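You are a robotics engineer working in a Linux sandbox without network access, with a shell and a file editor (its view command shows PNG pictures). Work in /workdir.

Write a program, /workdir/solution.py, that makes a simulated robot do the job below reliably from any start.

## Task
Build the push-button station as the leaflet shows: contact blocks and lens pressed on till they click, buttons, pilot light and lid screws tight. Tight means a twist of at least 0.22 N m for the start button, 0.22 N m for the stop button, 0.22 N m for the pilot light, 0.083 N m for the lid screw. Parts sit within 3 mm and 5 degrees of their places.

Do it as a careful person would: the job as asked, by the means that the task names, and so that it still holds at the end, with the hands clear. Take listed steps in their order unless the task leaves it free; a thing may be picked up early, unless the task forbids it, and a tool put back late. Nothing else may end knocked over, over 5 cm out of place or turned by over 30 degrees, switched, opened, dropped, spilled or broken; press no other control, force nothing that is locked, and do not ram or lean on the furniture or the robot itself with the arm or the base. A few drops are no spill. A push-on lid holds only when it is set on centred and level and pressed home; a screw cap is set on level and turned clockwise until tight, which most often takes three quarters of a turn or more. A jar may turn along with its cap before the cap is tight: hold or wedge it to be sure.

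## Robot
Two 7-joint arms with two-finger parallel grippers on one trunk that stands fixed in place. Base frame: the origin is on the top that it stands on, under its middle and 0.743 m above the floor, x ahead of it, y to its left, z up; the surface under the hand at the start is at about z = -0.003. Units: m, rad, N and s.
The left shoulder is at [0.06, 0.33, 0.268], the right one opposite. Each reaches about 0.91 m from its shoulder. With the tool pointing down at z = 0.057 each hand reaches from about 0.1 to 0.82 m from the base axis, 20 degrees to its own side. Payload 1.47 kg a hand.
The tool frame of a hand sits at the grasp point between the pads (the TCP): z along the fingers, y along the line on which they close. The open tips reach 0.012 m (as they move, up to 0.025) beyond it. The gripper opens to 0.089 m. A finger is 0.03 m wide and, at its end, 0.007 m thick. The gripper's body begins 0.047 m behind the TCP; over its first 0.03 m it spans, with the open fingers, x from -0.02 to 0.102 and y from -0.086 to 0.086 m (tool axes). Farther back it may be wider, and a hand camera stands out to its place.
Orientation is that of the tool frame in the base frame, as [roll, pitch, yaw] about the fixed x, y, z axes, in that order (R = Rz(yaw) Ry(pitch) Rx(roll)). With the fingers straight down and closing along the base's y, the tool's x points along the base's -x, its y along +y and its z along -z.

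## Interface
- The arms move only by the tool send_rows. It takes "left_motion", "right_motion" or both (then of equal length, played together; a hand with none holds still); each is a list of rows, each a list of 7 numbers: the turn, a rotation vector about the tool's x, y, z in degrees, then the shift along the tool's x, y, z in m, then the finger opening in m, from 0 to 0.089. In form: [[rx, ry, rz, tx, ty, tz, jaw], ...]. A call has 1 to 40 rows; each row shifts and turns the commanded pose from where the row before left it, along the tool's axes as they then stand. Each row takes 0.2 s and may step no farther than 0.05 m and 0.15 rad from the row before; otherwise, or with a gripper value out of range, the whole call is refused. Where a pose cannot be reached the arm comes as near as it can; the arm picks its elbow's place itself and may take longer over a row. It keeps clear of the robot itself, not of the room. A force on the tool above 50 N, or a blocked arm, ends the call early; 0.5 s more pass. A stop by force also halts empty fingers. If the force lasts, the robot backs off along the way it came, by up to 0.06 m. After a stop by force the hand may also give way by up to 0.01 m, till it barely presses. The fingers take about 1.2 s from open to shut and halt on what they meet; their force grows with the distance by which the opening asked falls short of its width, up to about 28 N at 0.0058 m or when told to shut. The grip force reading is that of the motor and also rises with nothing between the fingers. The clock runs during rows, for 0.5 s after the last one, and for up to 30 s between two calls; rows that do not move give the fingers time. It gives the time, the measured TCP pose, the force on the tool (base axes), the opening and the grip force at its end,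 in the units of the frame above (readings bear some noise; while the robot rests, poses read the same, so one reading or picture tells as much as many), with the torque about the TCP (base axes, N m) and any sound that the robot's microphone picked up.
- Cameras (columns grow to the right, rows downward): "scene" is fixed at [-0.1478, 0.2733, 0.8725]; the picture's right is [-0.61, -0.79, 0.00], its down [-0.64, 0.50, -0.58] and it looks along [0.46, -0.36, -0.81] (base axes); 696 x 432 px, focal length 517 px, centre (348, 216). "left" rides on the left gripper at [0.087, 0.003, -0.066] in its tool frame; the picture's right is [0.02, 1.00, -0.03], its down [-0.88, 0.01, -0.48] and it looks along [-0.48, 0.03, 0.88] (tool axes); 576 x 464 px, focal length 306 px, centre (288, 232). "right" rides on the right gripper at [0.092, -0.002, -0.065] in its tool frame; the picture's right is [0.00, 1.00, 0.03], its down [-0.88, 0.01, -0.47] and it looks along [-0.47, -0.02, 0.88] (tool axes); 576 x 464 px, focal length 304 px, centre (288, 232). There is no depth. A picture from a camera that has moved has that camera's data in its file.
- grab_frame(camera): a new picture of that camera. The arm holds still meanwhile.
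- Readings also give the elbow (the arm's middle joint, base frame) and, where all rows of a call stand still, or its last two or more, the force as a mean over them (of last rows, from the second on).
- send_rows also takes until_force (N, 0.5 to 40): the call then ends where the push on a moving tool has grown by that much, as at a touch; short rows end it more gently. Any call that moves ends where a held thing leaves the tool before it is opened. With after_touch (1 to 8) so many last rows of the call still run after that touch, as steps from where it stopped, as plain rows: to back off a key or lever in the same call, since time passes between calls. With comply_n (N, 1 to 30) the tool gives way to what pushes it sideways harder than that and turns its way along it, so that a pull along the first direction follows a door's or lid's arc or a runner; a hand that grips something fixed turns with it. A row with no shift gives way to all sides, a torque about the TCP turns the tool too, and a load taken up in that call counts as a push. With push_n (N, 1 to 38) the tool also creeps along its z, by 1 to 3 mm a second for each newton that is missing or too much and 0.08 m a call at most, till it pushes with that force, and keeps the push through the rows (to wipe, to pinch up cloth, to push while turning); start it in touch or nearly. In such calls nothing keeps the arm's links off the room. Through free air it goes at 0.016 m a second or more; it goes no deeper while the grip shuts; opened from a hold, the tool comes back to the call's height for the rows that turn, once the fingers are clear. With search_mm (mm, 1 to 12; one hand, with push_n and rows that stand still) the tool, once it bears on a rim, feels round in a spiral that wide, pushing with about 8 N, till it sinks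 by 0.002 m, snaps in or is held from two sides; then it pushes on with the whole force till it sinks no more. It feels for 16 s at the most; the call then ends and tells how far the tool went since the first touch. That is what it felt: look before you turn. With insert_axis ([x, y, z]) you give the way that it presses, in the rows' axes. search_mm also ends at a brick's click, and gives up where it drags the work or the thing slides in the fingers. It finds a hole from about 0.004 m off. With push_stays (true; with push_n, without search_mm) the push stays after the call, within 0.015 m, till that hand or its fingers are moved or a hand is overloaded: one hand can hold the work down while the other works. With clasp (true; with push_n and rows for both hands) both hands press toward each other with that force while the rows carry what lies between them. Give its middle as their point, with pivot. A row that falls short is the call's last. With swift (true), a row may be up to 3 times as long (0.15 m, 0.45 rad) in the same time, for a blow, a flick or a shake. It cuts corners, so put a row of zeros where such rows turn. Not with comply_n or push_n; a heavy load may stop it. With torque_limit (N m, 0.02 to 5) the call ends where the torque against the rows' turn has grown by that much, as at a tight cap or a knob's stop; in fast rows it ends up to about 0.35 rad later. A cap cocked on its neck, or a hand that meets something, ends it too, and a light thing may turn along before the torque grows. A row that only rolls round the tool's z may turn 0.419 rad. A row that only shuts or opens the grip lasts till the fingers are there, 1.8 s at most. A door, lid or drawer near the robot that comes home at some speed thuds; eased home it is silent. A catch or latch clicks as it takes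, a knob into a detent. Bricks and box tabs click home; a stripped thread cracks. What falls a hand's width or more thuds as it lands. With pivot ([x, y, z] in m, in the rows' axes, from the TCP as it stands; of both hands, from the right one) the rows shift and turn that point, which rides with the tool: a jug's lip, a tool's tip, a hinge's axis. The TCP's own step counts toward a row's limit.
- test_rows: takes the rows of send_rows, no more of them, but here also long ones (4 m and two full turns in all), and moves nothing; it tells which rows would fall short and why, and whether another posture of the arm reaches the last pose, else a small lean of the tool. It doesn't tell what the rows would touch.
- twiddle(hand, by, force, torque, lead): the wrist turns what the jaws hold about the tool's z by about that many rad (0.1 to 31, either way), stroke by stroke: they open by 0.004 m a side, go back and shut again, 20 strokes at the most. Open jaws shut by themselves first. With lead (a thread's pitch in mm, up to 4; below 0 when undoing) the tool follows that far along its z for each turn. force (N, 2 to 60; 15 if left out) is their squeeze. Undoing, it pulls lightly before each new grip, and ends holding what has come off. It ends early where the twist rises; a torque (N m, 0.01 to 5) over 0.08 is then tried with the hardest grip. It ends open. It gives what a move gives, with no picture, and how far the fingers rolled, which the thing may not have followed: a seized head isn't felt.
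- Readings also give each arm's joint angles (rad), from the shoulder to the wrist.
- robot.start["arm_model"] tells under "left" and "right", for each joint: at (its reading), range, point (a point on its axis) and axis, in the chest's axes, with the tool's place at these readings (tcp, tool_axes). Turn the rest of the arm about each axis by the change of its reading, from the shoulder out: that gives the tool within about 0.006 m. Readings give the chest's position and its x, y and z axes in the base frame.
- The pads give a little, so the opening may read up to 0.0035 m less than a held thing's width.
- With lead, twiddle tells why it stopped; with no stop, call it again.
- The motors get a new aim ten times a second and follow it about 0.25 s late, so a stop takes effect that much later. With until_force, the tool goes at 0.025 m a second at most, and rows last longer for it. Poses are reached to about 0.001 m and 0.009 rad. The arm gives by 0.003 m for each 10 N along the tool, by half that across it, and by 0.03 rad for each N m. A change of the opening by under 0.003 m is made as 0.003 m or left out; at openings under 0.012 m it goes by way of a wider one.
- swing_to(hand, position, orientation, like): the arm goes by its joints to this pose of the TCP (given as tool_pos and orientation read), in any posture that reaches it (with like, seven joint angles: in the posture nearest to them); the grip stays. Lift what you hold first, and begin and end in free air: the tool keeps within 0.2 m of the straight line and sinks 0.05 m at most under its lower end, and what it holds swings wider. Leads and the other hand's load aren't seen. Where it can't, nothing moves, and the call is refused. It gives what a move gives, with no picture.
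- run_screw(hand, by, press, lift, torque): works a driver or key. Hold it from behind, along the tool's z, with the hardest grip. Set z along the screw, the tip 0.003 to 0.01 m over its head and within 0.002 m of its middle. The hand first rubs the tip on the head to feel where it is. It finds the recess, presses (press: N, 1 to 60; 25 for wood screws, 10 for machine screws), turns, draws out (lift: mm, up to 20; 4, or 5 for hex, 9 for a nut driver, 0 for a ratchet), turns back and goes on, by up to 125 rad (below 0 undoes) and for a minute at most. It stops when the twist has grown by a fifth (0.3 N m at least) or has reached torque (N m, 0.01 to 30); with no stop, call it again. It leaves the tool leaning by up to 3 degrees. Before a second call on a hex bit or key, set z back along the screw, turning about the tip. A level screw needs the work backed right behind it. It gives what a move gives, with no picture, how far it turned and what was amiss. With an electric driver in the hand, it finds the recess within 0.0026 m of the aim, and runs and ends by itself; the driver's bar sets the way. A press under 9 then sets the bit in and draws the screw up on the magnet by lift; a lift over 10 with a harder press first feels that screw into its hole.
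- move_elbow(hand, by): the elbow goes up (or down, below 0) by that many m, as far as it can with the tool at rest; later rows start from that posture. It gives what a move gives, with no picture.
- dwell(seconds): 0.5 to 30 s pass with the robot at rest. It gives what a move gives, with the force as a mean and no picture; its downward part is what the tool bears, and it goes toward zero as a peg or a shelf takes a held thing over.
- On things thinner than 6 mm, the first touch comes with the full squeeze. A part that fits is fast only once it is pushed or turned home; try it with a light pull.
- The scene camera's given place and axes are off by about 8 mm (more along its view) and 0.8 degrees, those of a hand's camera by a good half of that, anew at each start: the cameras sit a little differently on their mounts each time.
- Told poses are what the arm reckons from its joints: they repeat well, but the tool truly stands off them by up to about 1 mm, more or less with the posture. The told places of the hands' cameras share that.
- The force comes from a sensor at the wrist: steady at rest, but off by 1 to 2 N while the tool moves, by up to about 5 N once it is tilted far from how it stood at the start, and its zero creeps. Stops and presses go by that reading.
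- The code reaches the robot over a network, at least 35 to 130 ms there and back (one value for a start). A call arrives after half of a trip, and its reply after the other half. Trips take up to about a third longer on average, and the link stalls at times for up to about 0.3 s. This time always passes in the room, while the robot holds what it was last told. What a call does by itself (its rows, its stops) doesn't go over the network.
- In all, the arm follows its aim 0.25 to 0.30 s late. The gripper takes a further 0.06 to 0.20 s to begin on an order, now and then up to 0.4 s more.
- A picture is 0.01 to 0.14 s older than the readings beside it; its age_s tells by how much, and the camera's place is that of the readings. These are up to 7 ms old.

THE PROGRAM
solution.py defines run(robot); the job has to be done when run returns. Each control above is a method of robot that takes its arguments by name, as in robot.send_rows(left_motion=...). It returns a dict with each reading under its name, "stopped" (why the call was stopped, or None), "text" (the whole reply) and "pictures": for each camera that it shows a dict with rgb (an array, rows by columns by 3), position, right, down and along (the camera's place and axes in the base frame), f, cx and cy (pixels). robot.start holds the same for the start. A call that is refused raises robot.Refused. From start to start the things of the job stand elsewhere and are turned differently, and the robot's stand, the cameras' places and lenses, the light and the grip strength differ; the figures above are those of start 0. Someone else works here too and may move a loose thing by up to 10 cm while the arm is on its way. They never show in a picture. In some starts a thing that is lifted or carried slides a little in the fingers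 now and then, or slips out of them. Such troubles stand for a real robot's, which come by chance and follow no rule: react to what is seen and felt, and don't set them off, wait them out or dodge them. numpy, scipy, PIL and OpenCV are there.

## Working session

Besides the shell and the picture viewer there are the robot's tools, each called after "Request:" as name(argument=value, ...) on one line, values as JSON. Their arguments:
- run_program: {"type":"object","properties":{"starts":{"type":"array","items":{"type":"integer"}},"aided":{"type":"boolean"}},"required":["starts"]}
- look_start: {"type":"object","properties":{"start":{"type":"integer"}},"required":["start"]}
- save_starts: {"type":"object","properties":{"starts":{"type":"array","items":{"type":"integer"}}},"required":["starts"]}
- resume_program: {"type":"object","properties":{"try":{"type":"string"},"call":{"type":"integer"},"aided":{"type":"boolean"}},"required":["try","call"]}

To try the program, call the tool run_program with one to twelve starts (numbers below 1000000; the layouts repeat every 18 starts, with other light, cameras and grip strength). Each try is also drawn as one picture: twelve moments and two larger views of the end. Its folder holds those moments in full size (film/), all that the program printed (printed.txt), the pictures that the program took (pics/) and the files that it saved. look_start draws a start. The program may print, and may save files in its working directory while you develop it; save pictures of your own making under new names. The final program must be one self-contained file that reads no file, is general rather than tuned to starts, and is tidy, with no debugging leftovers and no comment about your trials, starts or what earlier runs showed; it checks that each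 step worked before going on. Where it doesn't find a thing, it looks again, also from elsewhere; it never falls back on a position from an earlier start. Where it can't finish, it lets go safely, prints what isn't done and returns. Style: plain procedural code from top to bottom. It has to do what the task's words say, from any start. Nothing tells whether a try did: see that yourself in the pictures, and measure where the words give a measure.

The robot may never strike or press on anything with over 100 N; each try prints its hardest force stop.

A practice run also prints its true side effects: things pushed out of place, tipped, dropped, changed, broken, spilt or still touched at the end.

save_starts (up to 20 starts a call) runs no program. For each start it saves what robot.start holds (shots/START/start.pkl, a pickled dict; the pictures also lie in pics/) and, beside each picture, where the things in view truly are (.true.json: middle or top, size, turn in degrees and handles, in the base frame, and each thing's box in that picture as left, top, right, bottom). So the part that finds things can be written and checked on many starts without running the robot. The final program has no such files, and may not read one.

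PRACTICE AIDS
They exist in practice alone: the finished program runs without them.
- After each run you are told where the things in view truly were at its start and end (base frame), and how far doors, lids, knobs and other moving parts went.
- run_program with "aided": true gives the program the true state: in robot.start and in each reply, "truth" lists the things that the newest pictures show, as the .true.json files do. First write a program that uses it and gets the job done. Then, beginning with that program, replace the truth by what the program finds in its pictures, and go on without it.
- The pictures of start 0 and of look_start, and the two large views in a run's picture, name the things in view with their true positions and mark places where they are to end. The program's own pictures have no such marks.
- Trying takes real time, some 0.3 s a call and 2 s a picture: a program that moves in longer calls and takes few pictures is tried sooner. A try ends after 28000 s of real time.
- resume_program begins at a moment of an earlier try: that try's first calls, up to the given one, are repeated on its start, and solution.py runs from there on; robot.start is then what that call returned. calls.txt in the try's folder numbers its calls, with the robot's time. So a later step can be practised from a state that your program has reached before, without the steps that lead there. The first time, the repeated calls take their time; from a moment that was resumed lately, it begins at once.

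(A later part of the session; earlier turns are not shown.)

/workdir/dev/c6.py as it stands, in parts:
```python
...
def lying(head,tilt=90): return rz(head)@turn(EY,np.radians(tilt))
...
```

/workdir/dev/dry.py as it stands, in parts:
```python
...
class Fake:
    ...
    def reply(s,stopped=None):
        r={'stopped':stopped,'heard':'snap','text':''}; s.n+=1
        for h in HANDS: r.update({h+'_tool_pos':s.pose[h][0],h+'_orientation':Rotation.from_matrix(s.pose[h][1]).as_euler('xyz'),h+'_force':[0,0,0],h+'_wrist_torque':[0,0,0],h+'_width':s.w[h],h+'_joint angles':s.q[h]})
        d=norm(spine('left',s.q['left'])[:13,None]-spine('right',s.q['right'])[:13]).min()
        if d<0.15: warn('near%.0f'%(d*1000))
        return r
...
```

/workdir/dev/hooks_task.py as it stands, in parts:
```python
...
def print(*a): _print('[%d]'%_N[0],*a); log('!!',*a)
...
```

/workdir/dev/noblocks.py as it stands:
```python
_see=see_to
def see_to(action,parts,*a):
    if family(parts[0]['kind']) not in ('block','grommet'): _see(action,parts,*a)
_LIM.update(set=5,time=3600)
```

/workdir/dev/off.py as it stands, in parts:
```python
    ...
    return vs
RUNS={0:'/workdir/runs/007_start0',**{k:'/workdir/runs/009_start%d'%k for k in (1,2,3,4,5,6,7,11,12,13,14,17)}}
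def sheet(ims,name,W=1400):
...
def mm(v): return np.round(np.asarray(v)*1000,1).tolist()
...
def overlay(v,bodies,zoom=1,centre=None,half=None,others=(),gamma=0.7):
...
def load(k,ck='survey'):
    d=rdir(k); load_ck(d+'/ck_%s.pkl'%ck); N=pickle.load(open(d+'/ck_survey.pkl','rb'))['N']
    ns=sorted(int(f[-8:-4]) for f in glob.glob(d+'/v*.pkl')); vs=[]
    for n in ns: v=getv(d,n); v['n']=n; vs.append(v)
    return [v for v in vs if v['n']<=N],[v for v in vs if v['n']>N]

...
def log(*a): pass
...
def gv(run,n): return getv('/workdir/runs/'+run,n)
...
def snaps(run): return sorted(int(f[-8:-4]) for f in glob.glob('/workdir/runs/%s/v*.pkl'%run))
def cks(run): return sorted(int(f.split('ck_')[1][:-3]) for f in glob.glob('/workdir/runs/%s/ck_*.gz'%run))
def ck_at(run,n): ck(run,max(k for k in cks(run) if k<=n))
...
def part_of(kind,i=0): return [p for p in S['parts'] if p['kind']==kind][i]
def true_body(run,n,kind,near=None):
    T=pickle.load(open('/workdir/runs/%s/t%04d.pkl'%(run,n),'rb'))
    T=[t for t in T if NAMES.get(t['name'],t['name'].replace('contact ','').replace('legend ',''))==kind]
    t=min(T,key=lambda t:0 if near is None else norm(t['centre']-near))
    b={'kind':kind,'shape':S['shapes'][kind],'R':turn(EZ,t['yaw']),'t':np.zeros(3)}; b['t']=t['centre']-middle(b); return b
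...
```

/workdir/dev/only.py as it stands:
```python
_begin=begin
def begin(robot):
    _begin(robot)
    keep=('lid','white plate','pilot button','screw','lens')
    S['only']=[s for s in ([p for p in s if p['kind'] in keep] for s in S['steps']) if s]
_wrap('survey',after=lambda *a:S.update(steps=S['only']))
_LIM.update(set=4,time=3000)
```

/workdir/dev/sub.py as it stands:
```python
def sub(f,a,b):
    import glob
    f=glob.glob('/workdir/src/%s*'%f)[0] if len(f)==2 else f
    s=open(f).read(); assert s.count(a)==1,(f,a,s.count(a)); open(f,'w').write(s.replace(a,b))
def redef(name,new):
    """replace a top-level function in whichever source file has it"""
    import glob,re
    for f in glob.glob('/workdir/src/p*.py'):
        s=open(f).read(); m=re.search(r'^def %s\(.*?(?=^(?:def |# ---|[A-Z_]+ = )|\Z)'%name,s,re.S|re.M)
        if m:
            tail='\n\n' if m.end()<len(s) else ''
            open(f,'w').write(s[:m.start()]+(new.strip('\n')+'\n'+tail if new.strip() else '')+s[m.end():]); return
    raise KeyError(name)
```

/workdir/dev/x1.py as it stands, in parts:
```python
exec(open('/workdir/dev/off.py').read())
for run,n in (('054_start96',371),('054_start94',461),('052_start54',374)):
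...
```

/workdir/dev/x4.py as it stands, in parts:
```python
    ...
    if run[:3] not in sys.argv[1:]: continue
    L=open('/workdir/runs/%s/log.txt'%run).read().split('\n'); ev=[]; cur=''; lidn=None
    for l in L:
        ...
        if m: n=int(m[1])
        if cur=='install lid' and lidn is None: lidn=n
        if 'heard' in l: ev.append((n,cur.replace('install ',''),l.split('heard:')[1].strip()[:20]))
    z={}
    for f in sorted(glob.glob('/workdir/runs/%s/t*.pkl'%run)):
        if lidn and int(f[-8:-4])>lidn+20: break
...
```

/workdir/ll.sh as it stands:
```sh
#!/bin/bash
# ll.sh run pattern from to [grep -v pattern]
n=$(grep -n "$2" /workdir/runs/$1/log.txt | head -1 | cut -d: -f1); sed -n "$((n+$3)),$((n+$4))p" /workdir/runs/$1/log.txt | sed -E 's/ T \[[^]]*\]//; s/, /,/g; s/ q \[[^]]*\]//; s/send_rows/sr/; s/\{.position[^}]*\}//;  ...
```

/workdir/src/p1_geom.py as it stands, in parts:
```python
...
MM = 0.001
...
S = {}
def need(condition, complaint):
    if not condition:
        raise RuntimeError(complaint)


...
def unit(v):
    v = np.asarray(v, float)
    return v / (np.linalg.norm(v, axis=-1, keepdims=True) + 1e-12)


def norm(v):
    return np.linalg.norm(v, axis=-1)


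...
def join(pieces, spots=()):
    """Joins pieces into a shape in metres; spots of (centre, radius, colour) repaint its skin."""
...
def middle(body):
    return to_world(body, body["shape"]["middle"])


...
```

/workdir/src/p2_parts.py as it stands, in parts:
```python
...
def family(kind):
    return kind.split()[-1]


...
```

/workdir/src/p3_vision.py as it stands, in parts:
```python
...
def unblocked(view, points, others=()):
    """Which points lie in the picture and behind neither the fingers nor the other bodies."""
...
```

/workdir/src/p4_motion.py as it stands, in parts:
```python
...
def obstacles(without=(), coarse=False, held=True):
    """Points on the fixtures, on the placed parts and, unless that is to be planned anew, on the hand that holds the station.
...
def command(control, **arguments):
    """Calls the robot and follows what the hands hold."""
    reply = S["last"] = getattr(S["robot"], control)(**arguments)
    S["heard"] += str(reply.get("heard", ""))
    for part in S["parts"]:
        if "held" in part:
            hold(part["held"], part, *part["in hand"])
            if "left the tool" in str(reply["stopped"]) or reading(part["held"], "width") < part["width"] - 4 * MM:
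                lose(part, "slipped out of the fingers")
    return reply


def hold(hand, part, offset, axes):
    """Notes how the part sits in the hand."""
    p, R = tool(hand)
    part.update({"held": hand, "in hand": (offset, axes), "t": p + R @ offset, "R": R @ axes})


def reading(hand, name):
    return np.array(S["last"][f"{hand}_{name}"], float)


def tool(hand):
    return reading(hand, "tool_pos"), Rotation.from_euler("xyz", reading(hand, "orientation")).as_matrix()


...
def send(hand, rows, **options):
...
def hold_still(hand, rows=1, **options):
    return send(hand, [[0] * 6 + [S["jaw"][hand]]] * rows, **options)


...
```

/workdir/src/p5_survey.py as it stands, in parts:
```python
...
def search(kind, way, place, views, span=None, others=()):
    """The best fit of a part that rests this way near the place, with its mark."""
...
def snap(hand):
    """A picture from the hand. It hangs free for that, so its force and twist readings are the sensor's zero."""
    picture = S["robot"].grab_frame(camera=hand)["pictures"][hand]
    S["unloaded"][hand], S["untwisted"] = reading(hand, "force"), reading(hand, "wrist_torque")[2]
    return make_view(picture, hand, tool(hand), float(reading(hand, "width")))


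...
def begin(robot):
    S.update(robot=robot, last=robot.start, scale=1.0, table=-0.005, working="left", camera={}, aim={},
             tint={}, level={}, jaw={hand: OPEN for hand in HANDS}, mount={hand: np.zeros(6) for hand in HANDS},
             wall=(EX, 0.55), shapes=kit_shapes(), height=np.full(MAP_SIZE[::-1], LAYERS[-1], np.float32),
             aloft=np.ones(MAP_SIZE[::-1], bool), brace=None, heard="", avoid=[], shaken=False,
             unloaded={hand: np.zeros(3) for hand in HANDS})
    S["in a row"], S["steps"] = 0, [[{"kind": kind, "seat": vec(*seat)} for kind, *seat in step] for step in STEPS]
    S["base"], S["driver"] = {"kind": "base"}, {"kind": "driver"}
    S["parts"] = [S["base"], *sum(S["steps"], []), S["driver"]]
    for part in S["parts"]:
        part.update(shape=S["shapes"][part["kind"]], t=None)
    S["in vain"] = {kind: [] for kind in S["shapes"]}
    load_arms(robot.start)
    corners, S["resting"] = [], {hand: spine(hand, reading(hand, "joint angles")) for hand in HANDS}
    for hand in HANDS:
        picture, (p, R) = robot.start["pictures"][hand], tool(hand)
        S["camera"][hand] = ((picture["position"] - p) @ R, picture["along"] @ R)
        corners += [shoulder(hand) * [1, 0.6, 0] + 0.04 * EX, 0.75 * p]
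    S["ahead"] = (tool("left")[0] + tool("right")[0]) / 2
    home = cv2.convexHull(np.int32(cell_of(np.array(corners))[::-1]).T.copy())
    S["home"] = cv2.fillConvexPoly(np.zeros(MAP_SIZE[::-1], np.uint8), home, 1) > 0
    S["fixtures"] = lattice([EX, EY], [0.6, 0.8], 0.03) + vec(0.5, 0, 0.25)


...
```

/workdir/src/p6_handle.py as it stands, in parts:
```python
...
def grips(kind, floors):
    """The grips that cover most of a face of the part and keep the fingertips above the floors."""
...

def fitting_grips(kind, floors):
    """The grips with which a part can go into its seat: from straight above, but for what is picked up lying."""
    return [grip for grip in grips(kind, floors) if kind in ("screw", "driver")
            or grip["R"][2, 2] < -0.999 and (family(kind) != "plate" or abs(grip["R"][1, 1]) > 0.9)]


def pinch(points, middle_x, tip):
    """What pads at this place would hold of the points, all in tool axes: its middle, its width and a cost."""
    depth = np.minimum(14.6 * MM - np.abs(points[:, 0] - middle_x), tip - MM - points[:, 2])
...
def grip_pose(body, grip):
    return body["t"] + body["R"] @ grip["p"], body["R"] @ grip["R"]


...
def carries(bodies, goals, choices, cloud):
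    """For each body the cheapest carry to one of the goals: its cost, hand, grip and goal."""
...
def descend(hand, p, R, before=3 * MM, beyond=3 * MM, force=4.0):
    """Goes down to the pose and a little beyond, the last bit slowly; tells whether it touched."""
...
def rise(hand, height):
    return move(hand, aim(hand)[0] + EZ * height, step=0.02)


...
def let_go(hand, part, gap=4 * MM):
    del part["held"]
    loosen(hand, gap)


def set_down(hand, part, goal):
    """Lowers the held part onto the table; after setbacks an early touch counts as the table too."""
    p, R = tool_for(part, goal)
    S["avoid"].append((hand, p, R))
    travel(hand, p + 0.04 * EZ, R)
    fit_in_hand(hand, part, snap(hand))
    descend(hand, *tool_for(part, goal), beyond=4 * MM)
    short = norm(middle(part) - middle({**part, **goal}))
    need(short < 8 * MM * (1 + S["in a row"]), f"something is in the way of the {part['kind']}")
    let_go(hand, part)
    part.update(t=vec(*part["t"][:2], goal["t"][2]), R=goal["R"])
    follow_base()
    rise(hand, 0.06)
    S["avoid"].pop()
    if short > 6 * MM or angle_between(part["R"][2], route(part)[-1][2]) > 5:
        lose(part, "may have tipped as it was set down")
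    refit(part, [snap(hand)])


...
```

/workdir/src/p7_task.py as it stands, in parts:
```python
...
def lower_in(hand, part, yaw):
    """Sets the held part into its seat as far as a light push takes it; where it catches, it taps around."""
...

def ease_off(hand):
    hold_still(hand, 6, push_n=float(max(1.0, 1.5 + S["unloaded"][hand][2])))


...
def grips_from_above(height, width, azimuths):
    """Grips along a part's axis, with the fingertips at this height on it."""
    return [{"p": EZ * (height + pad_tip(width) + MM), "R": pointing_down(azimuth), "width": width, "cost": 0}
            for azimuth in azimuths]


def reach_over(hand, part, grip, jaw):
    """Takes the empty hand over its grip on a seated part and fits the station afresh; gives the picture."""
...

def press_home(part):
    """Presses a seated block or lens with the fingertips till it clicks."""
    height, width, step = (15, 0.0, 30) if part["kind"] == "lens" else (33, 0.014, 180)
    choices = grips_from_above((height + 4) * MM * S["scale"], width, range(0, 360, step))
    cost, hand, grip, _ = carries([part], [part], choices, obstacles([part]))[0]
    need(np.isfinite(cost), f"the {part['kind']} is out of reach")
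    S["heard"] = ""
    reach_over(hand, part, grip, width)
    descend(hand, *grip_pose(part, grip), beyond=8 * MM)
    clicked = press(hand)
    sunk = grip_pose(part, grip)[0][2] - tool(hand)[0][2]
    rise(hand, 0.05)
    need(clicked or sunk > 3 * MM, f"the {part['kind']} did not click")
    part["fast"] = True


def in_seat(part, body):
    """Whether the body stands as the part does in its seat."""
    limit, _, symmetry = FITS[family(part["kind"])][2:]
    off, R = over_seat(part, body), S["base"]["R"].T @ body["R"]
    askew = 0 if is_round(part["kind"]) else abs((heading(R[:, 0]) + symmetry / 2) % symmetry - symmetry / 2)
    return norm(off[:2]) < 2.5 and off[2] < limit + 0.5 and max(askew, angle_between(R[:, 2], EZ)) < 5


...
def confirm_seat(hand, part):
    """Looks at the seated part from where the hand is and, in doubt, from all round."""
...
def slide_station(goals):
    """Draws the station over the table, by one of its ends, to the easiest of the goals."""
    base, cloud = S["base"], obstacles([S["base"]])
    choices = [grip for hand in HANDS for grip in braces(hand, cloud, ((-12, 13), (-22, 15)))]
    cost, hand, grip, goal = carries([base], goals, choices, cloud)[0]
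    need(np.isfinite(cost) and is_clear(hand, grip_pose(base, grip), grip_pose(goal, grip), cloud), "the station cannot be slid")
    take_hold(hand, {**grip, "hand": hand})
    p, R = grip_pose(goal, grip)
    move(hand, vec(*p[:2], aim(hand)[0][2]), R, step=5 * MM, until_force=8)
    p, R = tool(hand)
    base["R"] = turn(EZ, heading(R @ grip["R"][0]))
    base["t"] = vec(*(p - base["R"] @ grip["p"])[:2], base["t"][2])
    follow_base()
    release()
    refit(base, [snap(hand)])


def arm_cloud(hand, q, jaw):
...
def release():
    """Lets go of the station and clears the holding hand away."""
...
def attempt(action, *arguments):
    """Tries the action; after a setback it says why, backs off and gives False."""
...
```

```bash
cd /workdir && export OMP_NUM_THREADS=1 OPENBLAS_NUM_THREADS=1; ls runs/053_start86 | grep -v "^[tv][0-9]\|^ck_"; cat > dev/x5.py <<'E'
exec(open('/workdir/dev/off.py').read())
import re
for run in sorted(os.listdir('/workdir/runs')):
    if run[:3] not in sys.argv[1:]: continue
    txt=open('/workdir/runs/%s/log.txt'%run).read()
    ck_at(run,9999)
    # base shift along its x between the snap before and after each block release
    L=txt.split('\n'); sn=[]; out=[]
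    for l in L:
        m=re.match(r'(\d+) .*snap (left|right)',l)
        if m: sn.append(int(m[1]))
        if re.search(r'# sits \w+ block True',l):
            try:
                a,b=[true_body(run,n,'base') for n in sn[-2:]]; out.append(int(round(((b['t']-a['t'])@a['R'])[0]*1000)))
            except Exception: out.append(None)
    lens=None
    if 'install lens' in txt:
        for f in sorted(glob.glob('/workdir/runs/%s/t*.pkl'%run))[-1:]:
            T=pickle.load(open(f,'rb')); a=[t for t in T if 'lens' in t['name']]; b=[t for t in T if 'box lid' in t['name']]
            if a and b: lens=round((a[0]['centre'][2]-b[0]['centre'][2])*1000/S['scale'],1)
        ev=re.findall(r'heard: (.*)',txt[txt.index('install lens'):])
    else: ev=None
    print(run,round(S['scale'],3),out,'POP' if 'pop' in txt.split('install lid')[0] else '','lens',lens,ev)
E
python3 dev/x5.py 046 047 052 053 054 | sort -k2,2n
```

```text
calls.txt
film
film.png
log.txt
pics
printed.txt
solution.py
start.pkl
046_start40 0.935 [0, 0, -1, 0, -1, -2] POP lens None None
053_start76 0.935 [0, 0, 0, -1, 0, -1] POP lens None ['snap']
054_start94 0.935 [0, 0, 0, 0, 0, -1] POP lens None ['snap']
047_start58 0.936 [0, -1, 0, 0, 0, -1] POP lens None ['snap']
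047_start41 0.939 [0, 0, 0, -1, -1, -1] POP lens 39.4 ['snap']
053_start59 0.94 [0, 0, -1, -1, 1, -2] POP lens None ['snap']
047_start66 0.955 [0, 0, 0, 0, 1, -1]  lens None ['snap', 'pop']
054_start96 0.955 [-1, 0, -1, 1, -1, -2] POP lens None ['snap']
046_start48 0.956 [0, 0, 1, 1, 1, -1]  lens None None
047_start42 0.956 [0, 0, 0, 1, 0, -1] POP lens None ['snap']
053_start84 0.956 [0, 1, -1, 0, 1, -1] POP lens None ['snap']
054_start90 0.972 [1, -1, -1, -1, 1, -1]  lens None ['snap']
046_start36 0.975 [0, 0, -1, -1, 0, -2] POP lens None ['snap']
052_start54 0.976 [0, 0, -1, 0, 0, -2] POP lens 40.0 ['snap']
052_start69 0.998 [0, 1, 0, 0, 1, -3]  lens None ['snap', 'pop']
047_start51 0.999 [0, 0, 0, 0, 1, -2]  lens None None
054_start105 0.999 [0, 0, 0, -1, 1, -3]  lens 40.0 ['snap']
054_start93 1.006 [0, 1, 0, 0, 1, -3]  lens None ['snap']
047_start39 1.007 [1, -1, 0, 0, -3, 2]  lens None ['snap']
053_start70 1.013 [0, -1, 0, 0, -1, -2]  lens None ['snap']
046_start34 1.014 [0, 0, -1, 0, 0, 0]  lens None ['snap']
053_start86 1.018 [0, -2, -1, 0, 0, -2]  lens None ['snap', 'pop']
052_start68 1.019 [0, -1, -1, 0, -2, 1]  lens None ['snap']
046_start45 1.02 [0, 1, 1, 0, -1, -2]  lens None None
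047_start50 1.02 [0, 0, -1, 0, 0]  lens None None
054_start99 1.02 [0, 0, 0, -1, -1, 0]  lens None None
052_start63 1.021 [-1, 0, 0, 0, 1, -2]  lens None ['snap']
053_start67 1.03 [0, 1, -1, 1, 0, -2]  lens None ['snap']
047_start49 1.031 [1, 0, 0, 1, -1, -2]  lens None ['snap']
054_start100 1.033 [0, 0, 1, 0, 0, -3]  lens None ['snap']
047_start46 1.034 [0, 1, -1, 1, 1, -3]  lens None ['snap']
046_start38 1.036 [0, 1, -1, 1, 0, -3]  lens 39.6 ['snap']
052_start56 1.037 [1, 0, 0, -1, 1, -2]  lens None None
053_start74 1.037 [0, 0, -1, 0, -1, 0]  lens None None
054_start92 1.038 [1, 0, 0, 0, -3] POP lens None None
046_start35 1.044 [-1, 0, 0, 0, 1, -2]  lens None ['snap']
052_start53 1.044 [0, 0, -1, 0, 0, -3]  lens None ['snap']
054_start107 1.045 [-1, 1, 0, 1, -1, -2]  lens None ['snap']
053_start83 1.054 [-1, 0, 1, 0, 0, -1]  lens None ['snap']
052_start61 1.055 [0, -1, 0, 1, 0, -2]  lens None ['snap']
052_start65 1.055 [0, -2, -1, 0, 0, -1]  lens None None
054_start97 1.055 [1, -1, -1, -1, 1, -3]  lens None ['snap']
046_start47 1.056 [-1, 0, 0, -1, 1, -1]  lens None ['snap']
047_start43 1.056 [1, -1, 0, 0, 0, -3]  lens None None
046_start37 1.068 [0, -1, -1, 0, 0, -2]  lens None ['snap']
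052_start55 1.068 [1, -1, -1, 0, -1, -2]  lens None ['snap hardest press of base, trunk or arm so far: 54 N']
053_start73 1.069 [0, 0, 0, 1, 1, -2]  lens None ['snap']
052_start62 1.081 [2, -1, -1, 0, 2, -3]  lens None ['snap']
053_start80 1.081 [-1, 0, 0, -1, 1, -2]  lens 39.8 ['snap']
046_start44 1.082 [0, -1, 0, 0, -5, 0]  lens 39.8 ['snap']
```

```bash
cd /workdir && export OMP_NUM_THREADS=1 OPENBLAS_NUM_THREADS=1; cat > dev/x1.py <<'E'
exec(open('/workdir/dev/off.py').read())
run='054_start96'
for t in pickle.load(open('runs/%s/t0373.pkl'%run,'rb')):
    if 'block' in t['name'] or 'base' in t['name']: print({k:(np.round(v,4).tolist() if not isinstance(v,str) else v) for k,v in t.items()})
ims=[]
sn=snaps(run); print([n for n in sn if 290<n<420])
for n in [n for n in sn if 330<n<400][:8]:
    ck_at(run,373); v=gv(run,n); p=part_of('white block')
    ims.append(overlay(v,[],1.7,middle(p),100))
sheet(ims,'a')
E
python3 dev/x1.py; grep -n "^def gripper_boxes" -A14 src/p*.py | cut -c1-220; W=130 ./ll.sh 054_start96 "sits white block" -14 0;  W=130 ./ll.sh 054_start96 "sits red block" -14 0
```

```text
{'name': 'button box base', 'centre': [0.3, 0.004, 0.022], 'size': [0.191, 0.056, 0.053], 'yaw': -88.0, 'tilt': 0, 'foot_top_z': [-0.004, 0.048]}
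{'name': 'green contact block', 'centre': [0.302, 0.066, 0.017], 'size': [0.011, 0.034, 0.035], 'yaw': -88.0, 'tilt': 0, 'foot_top_z': [0.0, 0.035]}
{'name': 'green contact block', 'centre': [0.303, 0.041, 0.017], 'size': [0.011, 0.034, 0.035], 'yaw': -88.0, 'tilt': 0, 'foot_top_z': [0.0, 0.035]}
{'name': 'red contact block', 'centre': [0.304, 0.017, 0.017], 'size': [0.011, 0.034, 0.035], 'yaw': -88.0, 'tilt': 0, 'foot_top_z': [0.0, 0.035]}
{'name': 'red contact block', 'centre': [0.305, -0.008, 0.017], 'size': [0.011, 0.034, 0.035], 'yaw': -87.0, 'tilt': 0, 'foot_top_z': [0.0, 0.035]}
{'name': 'white contact block', 'centre': [0.306, -0.033, 0.019], 'size': [0.011, 0.034, 0.035], 'yaw': -88.0, 'tilt': 0, 'foot_top_z': [0.001, 0.036]}
{'name': 'blue contact block', 'centre': [0.307, -0.058, 0.017], 'size': [0.011, 0.034, 0.035], 'yaw': 92.0, 'tilt': 0, 'foot_top_z': [0.0, 0.035]}
[294, 303, 312, 317, 326, 331, 334, 344, 349, 354, 363, 373, 376, 383, 389, 392, 401, 410, 413]
src/p4_motion.py:77:def gripper_boxes(jaw):
src/p4_motion.py-78-    """Low and high corners of the boxes that hold one half of the gripper, in tool axes."""
src/p4_motion.py-79-    w, t = jaw / MM / 2, pad_tip(jaw) / MM
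src/p4_motion.py-80-    return np.array([[(-15.7, w, -47), (15.7, w + 7, t + 1)], [(-7.5, w, -47), (7.5, w + 14, t - 14)],
src/p4_motion.py-81-                     [(-19, w, -47), (19, w + 28, t - 38)], [(-20, 0, -80), (20, max(w + 42, 60), -47)],
src/p4_motion.py-82-                     [(20, 0, -140), (102, 24, -47)], [(-40, 0, -150), (40, 60, -77)],
src/p4_motion.py-83-                     [(-56, 0, -117), (-20, 16, -81)], [(-46, 0, -290), (46, 46, -150)]]) * MM
src/p4_motion.py-84-
src/p4_motion.py-85-
src/p4_motion.py-86-def lowest(boxes, up):
src/p4_motion.py-87-    """The least height of the gripper's boxes over the tool point, for an upward way in tool axes."""
src/p4_motion.py-88-    ups = np.array([up, up * [1, -1, 1]])[:, None]
src/p4_motion.py-89-    return np.minimum(boxes[:, 0] * ups, boxes[:, 1] * ups).sum(-1).min()
src/p4_motion.py-90-
src/p4_motion.py-91-
303 snap left 649
   # inhand white block [0.1,0.2,0.1] [-0.0,-0.4,0.0] 0.44
   # refit base [-0.8,0.8,-0.1] 0.1 0.59
304 sr l 1 [305.6,-35.4,71.0] F [-0.4,-0.8,-0.3] w 0.0343 g 27.9
305 sr l 2 {uf7.0} [305.3,-34.7,56.2] F [-0.3,-0.3,-0.2] w 0.0343 g 28.2
306 sr l 9 {uf4.0} [305.8,-35.4,48.1] F [-0.3,-0.4,0.2] w 0.0343 g 28.3 @9 TOUCH
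   # over white block [0.3,0.3,1.7] 
307 sr l 5 {'push_n': 16} [306.9,-37.1,48.1] F [-3.4,2.8,15.9] w 0.0343 g 27.7
308 sr l 5 {'push_n': 29} [307.7,-38.4,46.1] F [-4.4,6.2,28.4] w 0.0343 g 28.1 heard: snap
309 sr l 6 {'push_n': 1.0} [305.1,-34.7,46.2] F [-0.2,-0.4,0.7] w 0.0343 g 27.8
310 sr l 1 [305.3,-35.6,46.0] F [-0.5,-0.3,-0.1] w 0.0405 g 0.0
311 sr l 3 [305.3,-34.5,106.2] F [-0.4,-0.4,-0.4] w 0.0405 g 0.1
312 snap left 662
   # over white block [-0.1,-0.2,0.6] seen
   # sits white block True 1 0.59
218 snap left 544
   # inhand red block [0.1,-0.1,0.1] [0.0,-0.3,-0.0] 0.55
   # refit base [0.2,-0.3,0.2] 0.0 0.56
219 sr l 1 [302.1,15.2,70.5] F [-0.3,-0.2,-0.4] w 0.0343 g 27.9
220 sr l 2 {uf7.0} [302.7,14.6,55.2] F [-0.3,-0.2,-0.5] w 0.0343 g 27.8
221 sr l 9 {uf4.0} [302.5,14.6,48.1] F [-0.1,-0.2,-0.4] w 0.0343 g 28.6 @9 TOUCH
   # over red block [0.4,0.0,2.2] 
222 sr l 5 {'push_n': 16} [304.3,12.5,47.7] F [-3.5,2.1,15.9] w 0.0343 g 27.9
223 sr l 5 {'push_n': 29} [305.1,11.0,46.0] F [-4.7,5.8,28.6] w 0.0343 g 28.3 heard: snap
224 sr l 6 {'push_n': 1.0} [302.4,14.9,46.1] F [-0.1,-0.5,0.5] w 0.0343 g 27.8
225 sr l 1 [302.5,14.8,46.0] F [-0.1,-0.4,-0.6] w 0.0405 g 0.1
226 sr l 3 [302.1,15.3,106.3] F [-0.3,-0.3,-0.6] w 0.0405 g 0.0
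227 snap left 556
   # over red block [-0.2,0.3,0.4] seen
   # sits red block True 1 0.68
```

View /workdir/v/a.png

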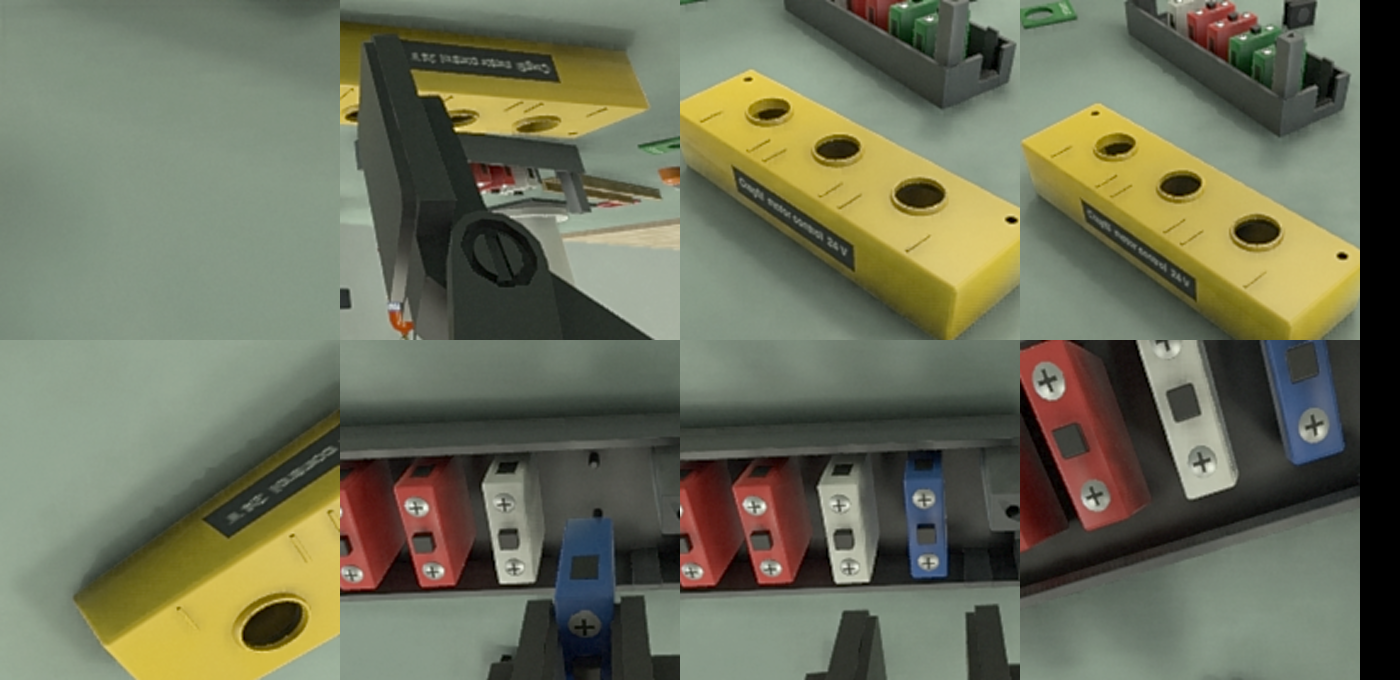

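```bash
cd /workdir && python3 - <<'E'
import os,re,collections
W=collections.Counter(); A=collections.Counter(); T=[]
for run in sorted(os.listdir('runs')):
    if run[:3] not in ('046','047','052','053','054'): continue
    txt=open('runs/%s/log.txt'%run).read()
    for h in re.findall(r'heard: (.*)',txt): A[h[:30]]+=1
    a=txt.split('install lid')[0]; h=' '.join(re.findall(r'heard: (.*)',a)); T.append(h.count('snap')-h.count('pop'))
    if T[-1]!=6: print(run,T[-1])
    for i,m in enumerate(re.finditer(r"w (0\.\d+) g [\d.]+ q[^\n]*\n\d+ snap[^\n]*\n[^\n]*\n *# sits \w+ block True",a)): W[(i,float(m[1])>0.03)]+=1
    if 'install lid' in txt:
        b=txt.split('install lid',1)[1].split('install lens')[0]; h=re.findall(r'heard: (.*)',b)
        if h: print(run,'later',[x[:20] for x in h])
print(A); print(sorted(W.items()))
E
grep -h "heard: snap" runs/05[234]*/log.txt | grep -o "send_rows . [0-9]* {[^}]*}" | sed 's/send_rows . //' | sort | uniq -c | sort -rn | head
```

```text
046_start36 5
046_start40 5
047_start42 5
047_start50 5
047_start58 5
052_start54 5
053_start76 5
053_start84 5
054_start92 5
054_start94 5
054_start96 5
Counter({'snap': 338, 'pop': 15, 'snap stopped in row 3 (left ha': 1, 'snap hardest press of base, tr': 1})
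[((0, False), 50), ((1, False), 1), ((1, True), 49), ((2, False), 1), ((2, True), 49), ((3, False), 1), ((3, True), 49), ((4, False), 6), ((4, True), 44), ((5, False), 44), ((5, True), 4)]
    129 5 {'push_n': 29}
     68 5 {'push_n': 16}
      7 16 {'push_n': 34}
      1 6 {'push_n': 1.5}
      1 3 {}
```

```bash
cd /workdir; ls v | head -80 | tr '\n' ' '; sed -n 1,34p src/p1_geom.py
```

```text
a.png a0.png a1.png b.png dry.txt m0.png m1.png m2.png o1.txt o2.txt """Builds the push-button station of the leaflet with two arms and their hand cameras."""
import itertools

import cv2
import numpy as np
from scipy.spatial.transform import Rotation

MM = 0.001
EX, EY, EZ = np.eye(3)
HANDS = ("left", "right")
COLOURS = ("table", "red", "green", "blue", "white", "black", "yellow", "amber", "wood", "metal", "bright", "any")
HUES = {"red": (-35, 25, 0.4), "amber": (-80, -36, 0.45), "yellow": (-100, -66, 0.5), "green": (-175, -115, 0.35),
        "blue": (90, 150, 0.3), "wood": (-90, -20, 0.25)}
OPEN = 0.089
CELL, MAP_CORNER, MAP_SIZE = 0.002, np.array([-0.15, -0.9]), (640, 900)
LAYERS = np.r_[0:0.06:0.005, 0.06:0.32:0.015]
ON_TABLE = (0.01, 0.01, 0.0003, 0.003, 0.003, 0.3)
LOOSE = (0.01, 0.01, 0.01, 0.2, 0.2, 0.3)

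# The leaflet's steps: each part with its seat in the base's frame, in mm.
STEPS = ([(f"{colour} block", 26 * k - 65, 4, 3.6) for k, colour in enumerate("green green red red white blue".split())],
         [("black grommet", -98.5, -9, 7), ("white grommet", 98.5, -9, 7)],
         [("lid", 0, 0, 24.1)],
         [("green plate", -52, 4, 58), ("red plate", 0, 4, 58), ("white plate", 52, 4, 58)],
         [("start button", -52, 4, 48.7), ("pilot button", 52, 4, 48.7)],
         [("stop button", 0, 4, 48.7)],
         [("screw", -90, 19, 44), ("screw", 90, 19, 44)],
         [("lens", 52, 4, 73.9)])
# Per family, in mm over the seat: where a part first meets the station, where it rests once it is in, and
# the highest rest that still counts as in; then how far up the part the fingertips stay, and its symmetry.
FITS = {"block": (7.4, 3.5, 5.6, 24, 180), "grommet": (17, 0, 2.5, 11, 180), "lid": (31, 0, 2.3, 10, 360),
        "plate": (2.5, 0, 1.5, 0.9, 360), "button": (13.3, 5.3, 8.5, 16, 30), "screw": (14, 10.5, 11.5, 7, 15),
        "lens": (8, 4, 6, 2, 30)}
S = {}
```

```bash
cd /workdir; for r in 002_start1 003_start0 004_start0 005_start0; do echo $r $(ls runs/$r/pics | wc -l) $(ls runs/$r | head -12); done; ls pics | head; python3 - <<'E'
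import cv2,glob,numpy as np
fs=sorted(glob.glob('/workdir/runs/00[2345]_start*/pics/*.png'))
fs=[f for f in fs if 'scene' not in f][:60]
ims=[cv2.putText(cv2.resize(cv2.imread(f),(140,112)),str(i),(2,14),0,0.5,(0,0,255),1) for i,f in enumerate(fs)]
while len(ims)%10: ims.append(ims[0]*0)
cv2.imwrite('/workdir/v/a.png',np.vstack([np.hstack(ims[i:i+10]) for i in range(0,len(ims),10)]))
open('/tmp/fs.txt','w').write('\n'.join(fs))
E
```

```text
002_start1 1 pics
003_start0 0 a0.pkl a0.png a1.pkl a1.png calls.txt film.png printed.txt s1.pkl s1.png solution.py
004_start0 0 L0.pkl L0.png L1.pkl L1.png L2.pkl L2.png L3.pkl L3.png L4.pkl L4.png L5.pkl L5.png
005_start0 0 calls.txt d0.pkl d0.png d1.pkl d1.png e0.pkl e0.png f0.pkl f0.png f1.pkl f1.png f2.pklls: cannot access 'runs/003_start0/pics': No such file or directory
ls: cannot access 'runs/004_start0/pics': No such file or directory
ls: cannot access 'runs/005_start0/pics': No such file or directory
Traceback (most recent call last):
  File "<stdin>", line 6, in <module>
ValueError: need at least one array to concatenate
```

View /workdir/v/a.png

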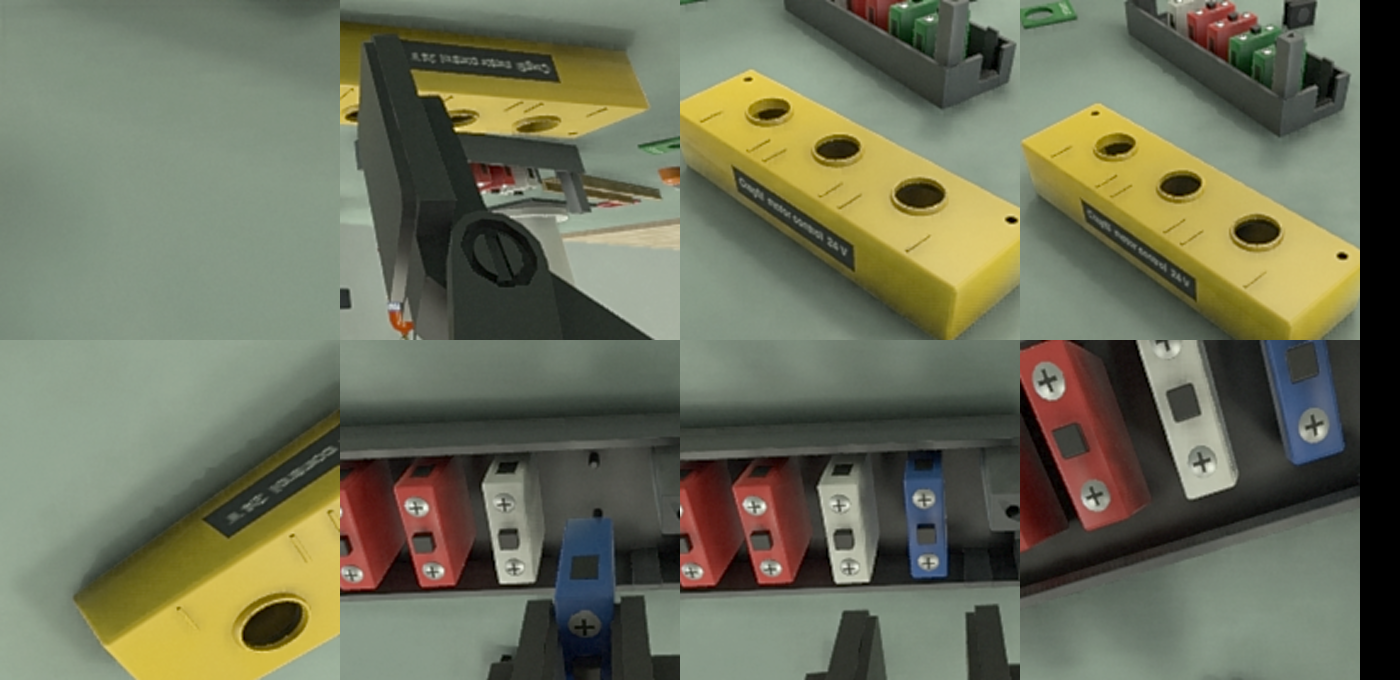

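```bash
cd /workdir && python3 - <<'E'
import cv2,glob,numpy as np
fs=sorted(glob.glob('/workdir/runs/004_start0/L*.png'))[:6]
ims=[cv2.resize(cv2.imread(f),(500,403)) for f in fs]
cv2.imwrite('/workdir/v/a.png',np.vstack([np.hstack(ims[i:i+3]) for i in range(0,6,3)]))
E
```

```text
(no output)
```

View /workdir/v/a.png

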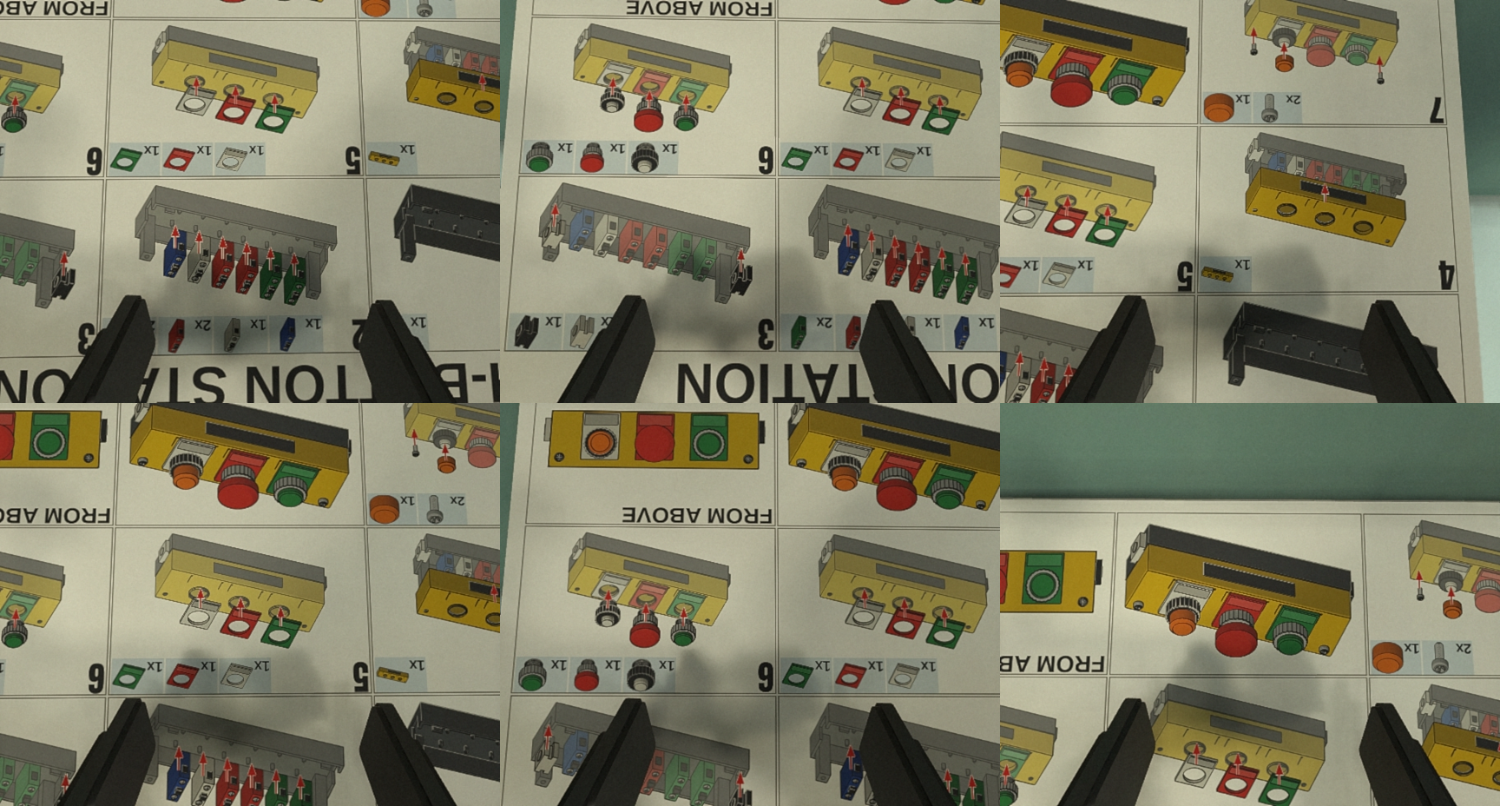

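```bash
cd /workdir && export OMP_NUM_THREADS=1 OPENBLAS_NUM_THREADS=1; cat > /tmp/e.py <<'E'
exec(open('/workdir/dev/sub.py').read())
sub('p1','''in the base's frame, in mm.
STEPS = ([(f"{colour} block", 26 * k - 65, 4, 3.6) for k, colour in enumerate("green green red red white blue".split())],''',
'''in the base's frame, in mm. The two end blocks come
# first: beside the posts they are held across, and then a neighbour would be in the fingers' way.
STEPS = ([(f"{colour} block", x, 4, 3.6)
          for colour, x in (("green", -65), ("blue", 65), ("green", -39), ("red", -13), ("red", 13), ("white", 39))],''')
sub('p4','''    """Calls the robot and follows what the hands hold."""''','''    """Calls the robot, follows what the hands hold, and counts what has clicked home and not popped out again."""''')
sub('p4','''    S["heard"] += str(reply.get("heard", ""))
''','''    heard = str(reply.get("heard", ""))
    S["clicks"] += heard.count("snap") - heard.count("pop")
''')
sub('p5','heard="", ','clicks=0, ')
redef('press','''
def press(hand, clicks):
    """Pushes along the fingers, harder and harder till the clicks outnumber these, and eases off.
    The arm bends aside under load, so the hard pushes sway against that."""
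    for force in (16, 29, 34, 38):
        if S["clicks"] <= clicks:
            aside = unit((reading(hand, "force") - S["unloaded"][hand]) * [1, 1, 0]) @ tool(hand)[1] * 0.5 * MM
            send(hand, [[0, 0, 0, *(k * aside), S["jaw"][hand]] for k in ([1] * 8 + [-1] * 8 if force > 30 else [0] * 5)], push_n=force)
    hold_still(hand, 6, push_n=float(max(1.0, 1.5 + S["unloaded"][hand][2])))
''')
redef('ease_off','')
redef('press_home','''
def press_home(part):
    """Presses a seated block or lens with the fingertips till it clicks."""
    height, width, step = (15, 0.0, 30) if part["kind"] == "lens" else (33, 0.014, 180)
    choices = grips_from_above((height + 4) * MM * S["scale"], width, range(0, 360, step))
    cost, hand, grip, _ = carries([part], [part], choices, obstacles([part]))[0]
    need(np.isfinite(cost), f"the {part['kind']} is out of reach")
    clicks = S["clicks"]
    reach_over(hand, part, grip, width)
    descend(hand, *grip_pose(part, grip), beyond=8 * MM)
    press(hand, clicks)
    sunk = grip_pose(part, grip)[0][2] - tool(hand)[0][2]
    rise(hand, 0.05)
    need(S["clicks"] > clicks or sunk > 3 * MM, f"the {part['kind']} did not click")
    part["fast"] = True


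def press_again(blocks):
    """Presses one block after the other for as long as the clicks tell that one has popped out."""
    for block in reversed(blocks):
        if S["clicks"] < len(blocks):
            attempt(press_home, block)
''')
sub('p7','''    S["heard"] = ""
    lower_in(hand, part, yaw)
    part["fast"] = press(hand) if kind in ("block", "lens") else kind not in ("button", "screw")
    let_go(hand, part, 2.5 * MM)
''','''    clicks, clicking = S["clicks"], kind in ("block", "lens")
    lower_in(hand, part, yaw)
    part["fast"] = kind in ("grommet", "lid", "plate")
    if clicking:
        press(hand, clicks)
    let_go(hand, part, (1.2 if kind == "block" else 2.5) * MM)
''')
sub('p7','''    rise(hand, 0.06)
    confirm_seat(hand, part)''','''    rise(hand, 0.06)
    part["fast"] |= clicking and S["clicks"] > clicks
    confirm_seat(hand, part)''')
sub('p7','''        release()


def run(''','''        if kind in ("block", "grommet"):
            press_again(S["steps"][0])
        release()


def run(''')
redef('fitting_grips','''
def fitting_grips(kind, floors):
    """The grips with which a part can go into its seat: from straight above, but for what is picked up lying.
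    Plates are held lengthwise, and so are the blocks that go in beside others, where that can be done."""
    beside = family(kind) == "block" and sum(block.get("seated", False) for block in S["steps"][0]) > 1
    return [{**grip, "cost": grip["cost"] + 4 * beside * abs(grip["R"][0, 1])} for grip in grips(kind, floors)
            if kind in ("screw", "driver") or grip["R"][2, 2] < -0.999 and (family(kind) != "plate" or abs(grip["R"][1, 1]) > 0.9)]
''')
E
python3 /tmp/e.py; grep -n "heard\|ease_off" src/*.py dev/hooks*.py dev/dry*.py dev/only.py dev/noblocks.py dev/fake*.py 2>/dev/null | cut -c1-200; cat dry.sh
cat > dev/x1.py <<'E'
exec(open('/workdir/dev/off.py').read())
ims=[]
for run in ('054_start96',):
  for kind in ('black grommet','white grommet'):
    ck_at(run,cks(run)[0]); p=part_of(kind); best={}
    for n in snaps(run):
        if n>380: break
        v=gv(run,n); d=(v['c']-middle(p))@p['R']
        if unblocked(v,middle(p)[None]).all(): best.setdefault(d[0]>0,[]).append((abs(d[0])/norm(d)**2.5,n))
    for s in best:
        for _,n in sorted(best[s])[-2:]: ims.append(overlay(gv(run,n),[],3.4,middle(p),25,gamma=0.5 if 'black' in kind else 1.3))
sheet(ims,'a')
E
python3 dev/x1.py
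```

```text
src/p4_motion.py:165:    heard = str(reply.get("heard", ""))
src/p4_motion.py:166:    S["clicks"] += heard.count("snap") - heard.count("pop")
dev/hooks_log.py:12:        r=S['last']; log(_N[0],control,'LOST',r['stopped'],r.get('heard'),[(mm(r[h+'_tool_pos']),r[h+'_width']) for h in HANDS]); raise
dev/dry.py:17:        r={'stopped':stopped,'heard':'snap','text':''}; s.n+=1
dev/dry.py:119:    K=k; layout(k); S.update(unloaded={h:np.zeros(3) for h in HANDS},brace=None,heard='',avoid=[],shaken=False); S['handles']=[pickle.load(open('/workdir/dev/st/drivers.pkl','rb'))[k]['
#!/bin/bash
cd /workdir; export OMP_NUM_THREADS=1 OPENBLAS_NUM_THREADS=1
python dev/dry.py "$1" $3 > dev/a.out 2>&1 & python dev/dry.py "$2" $3 > dev/b.out 2>&1; wait; cat dev/a.out dev/b.out | grep -v '^ *$'| uniq | sed -E 's/ (block|grommet|plate|button)/_\1/g; s/green_block/Gb/g; s/red_block/Rb/g; s/white_block/Wb/g; s/blue_block/Bb/g; s/\.0,/,/g;s/\.0\]/]/g'| cut -c1-520
```

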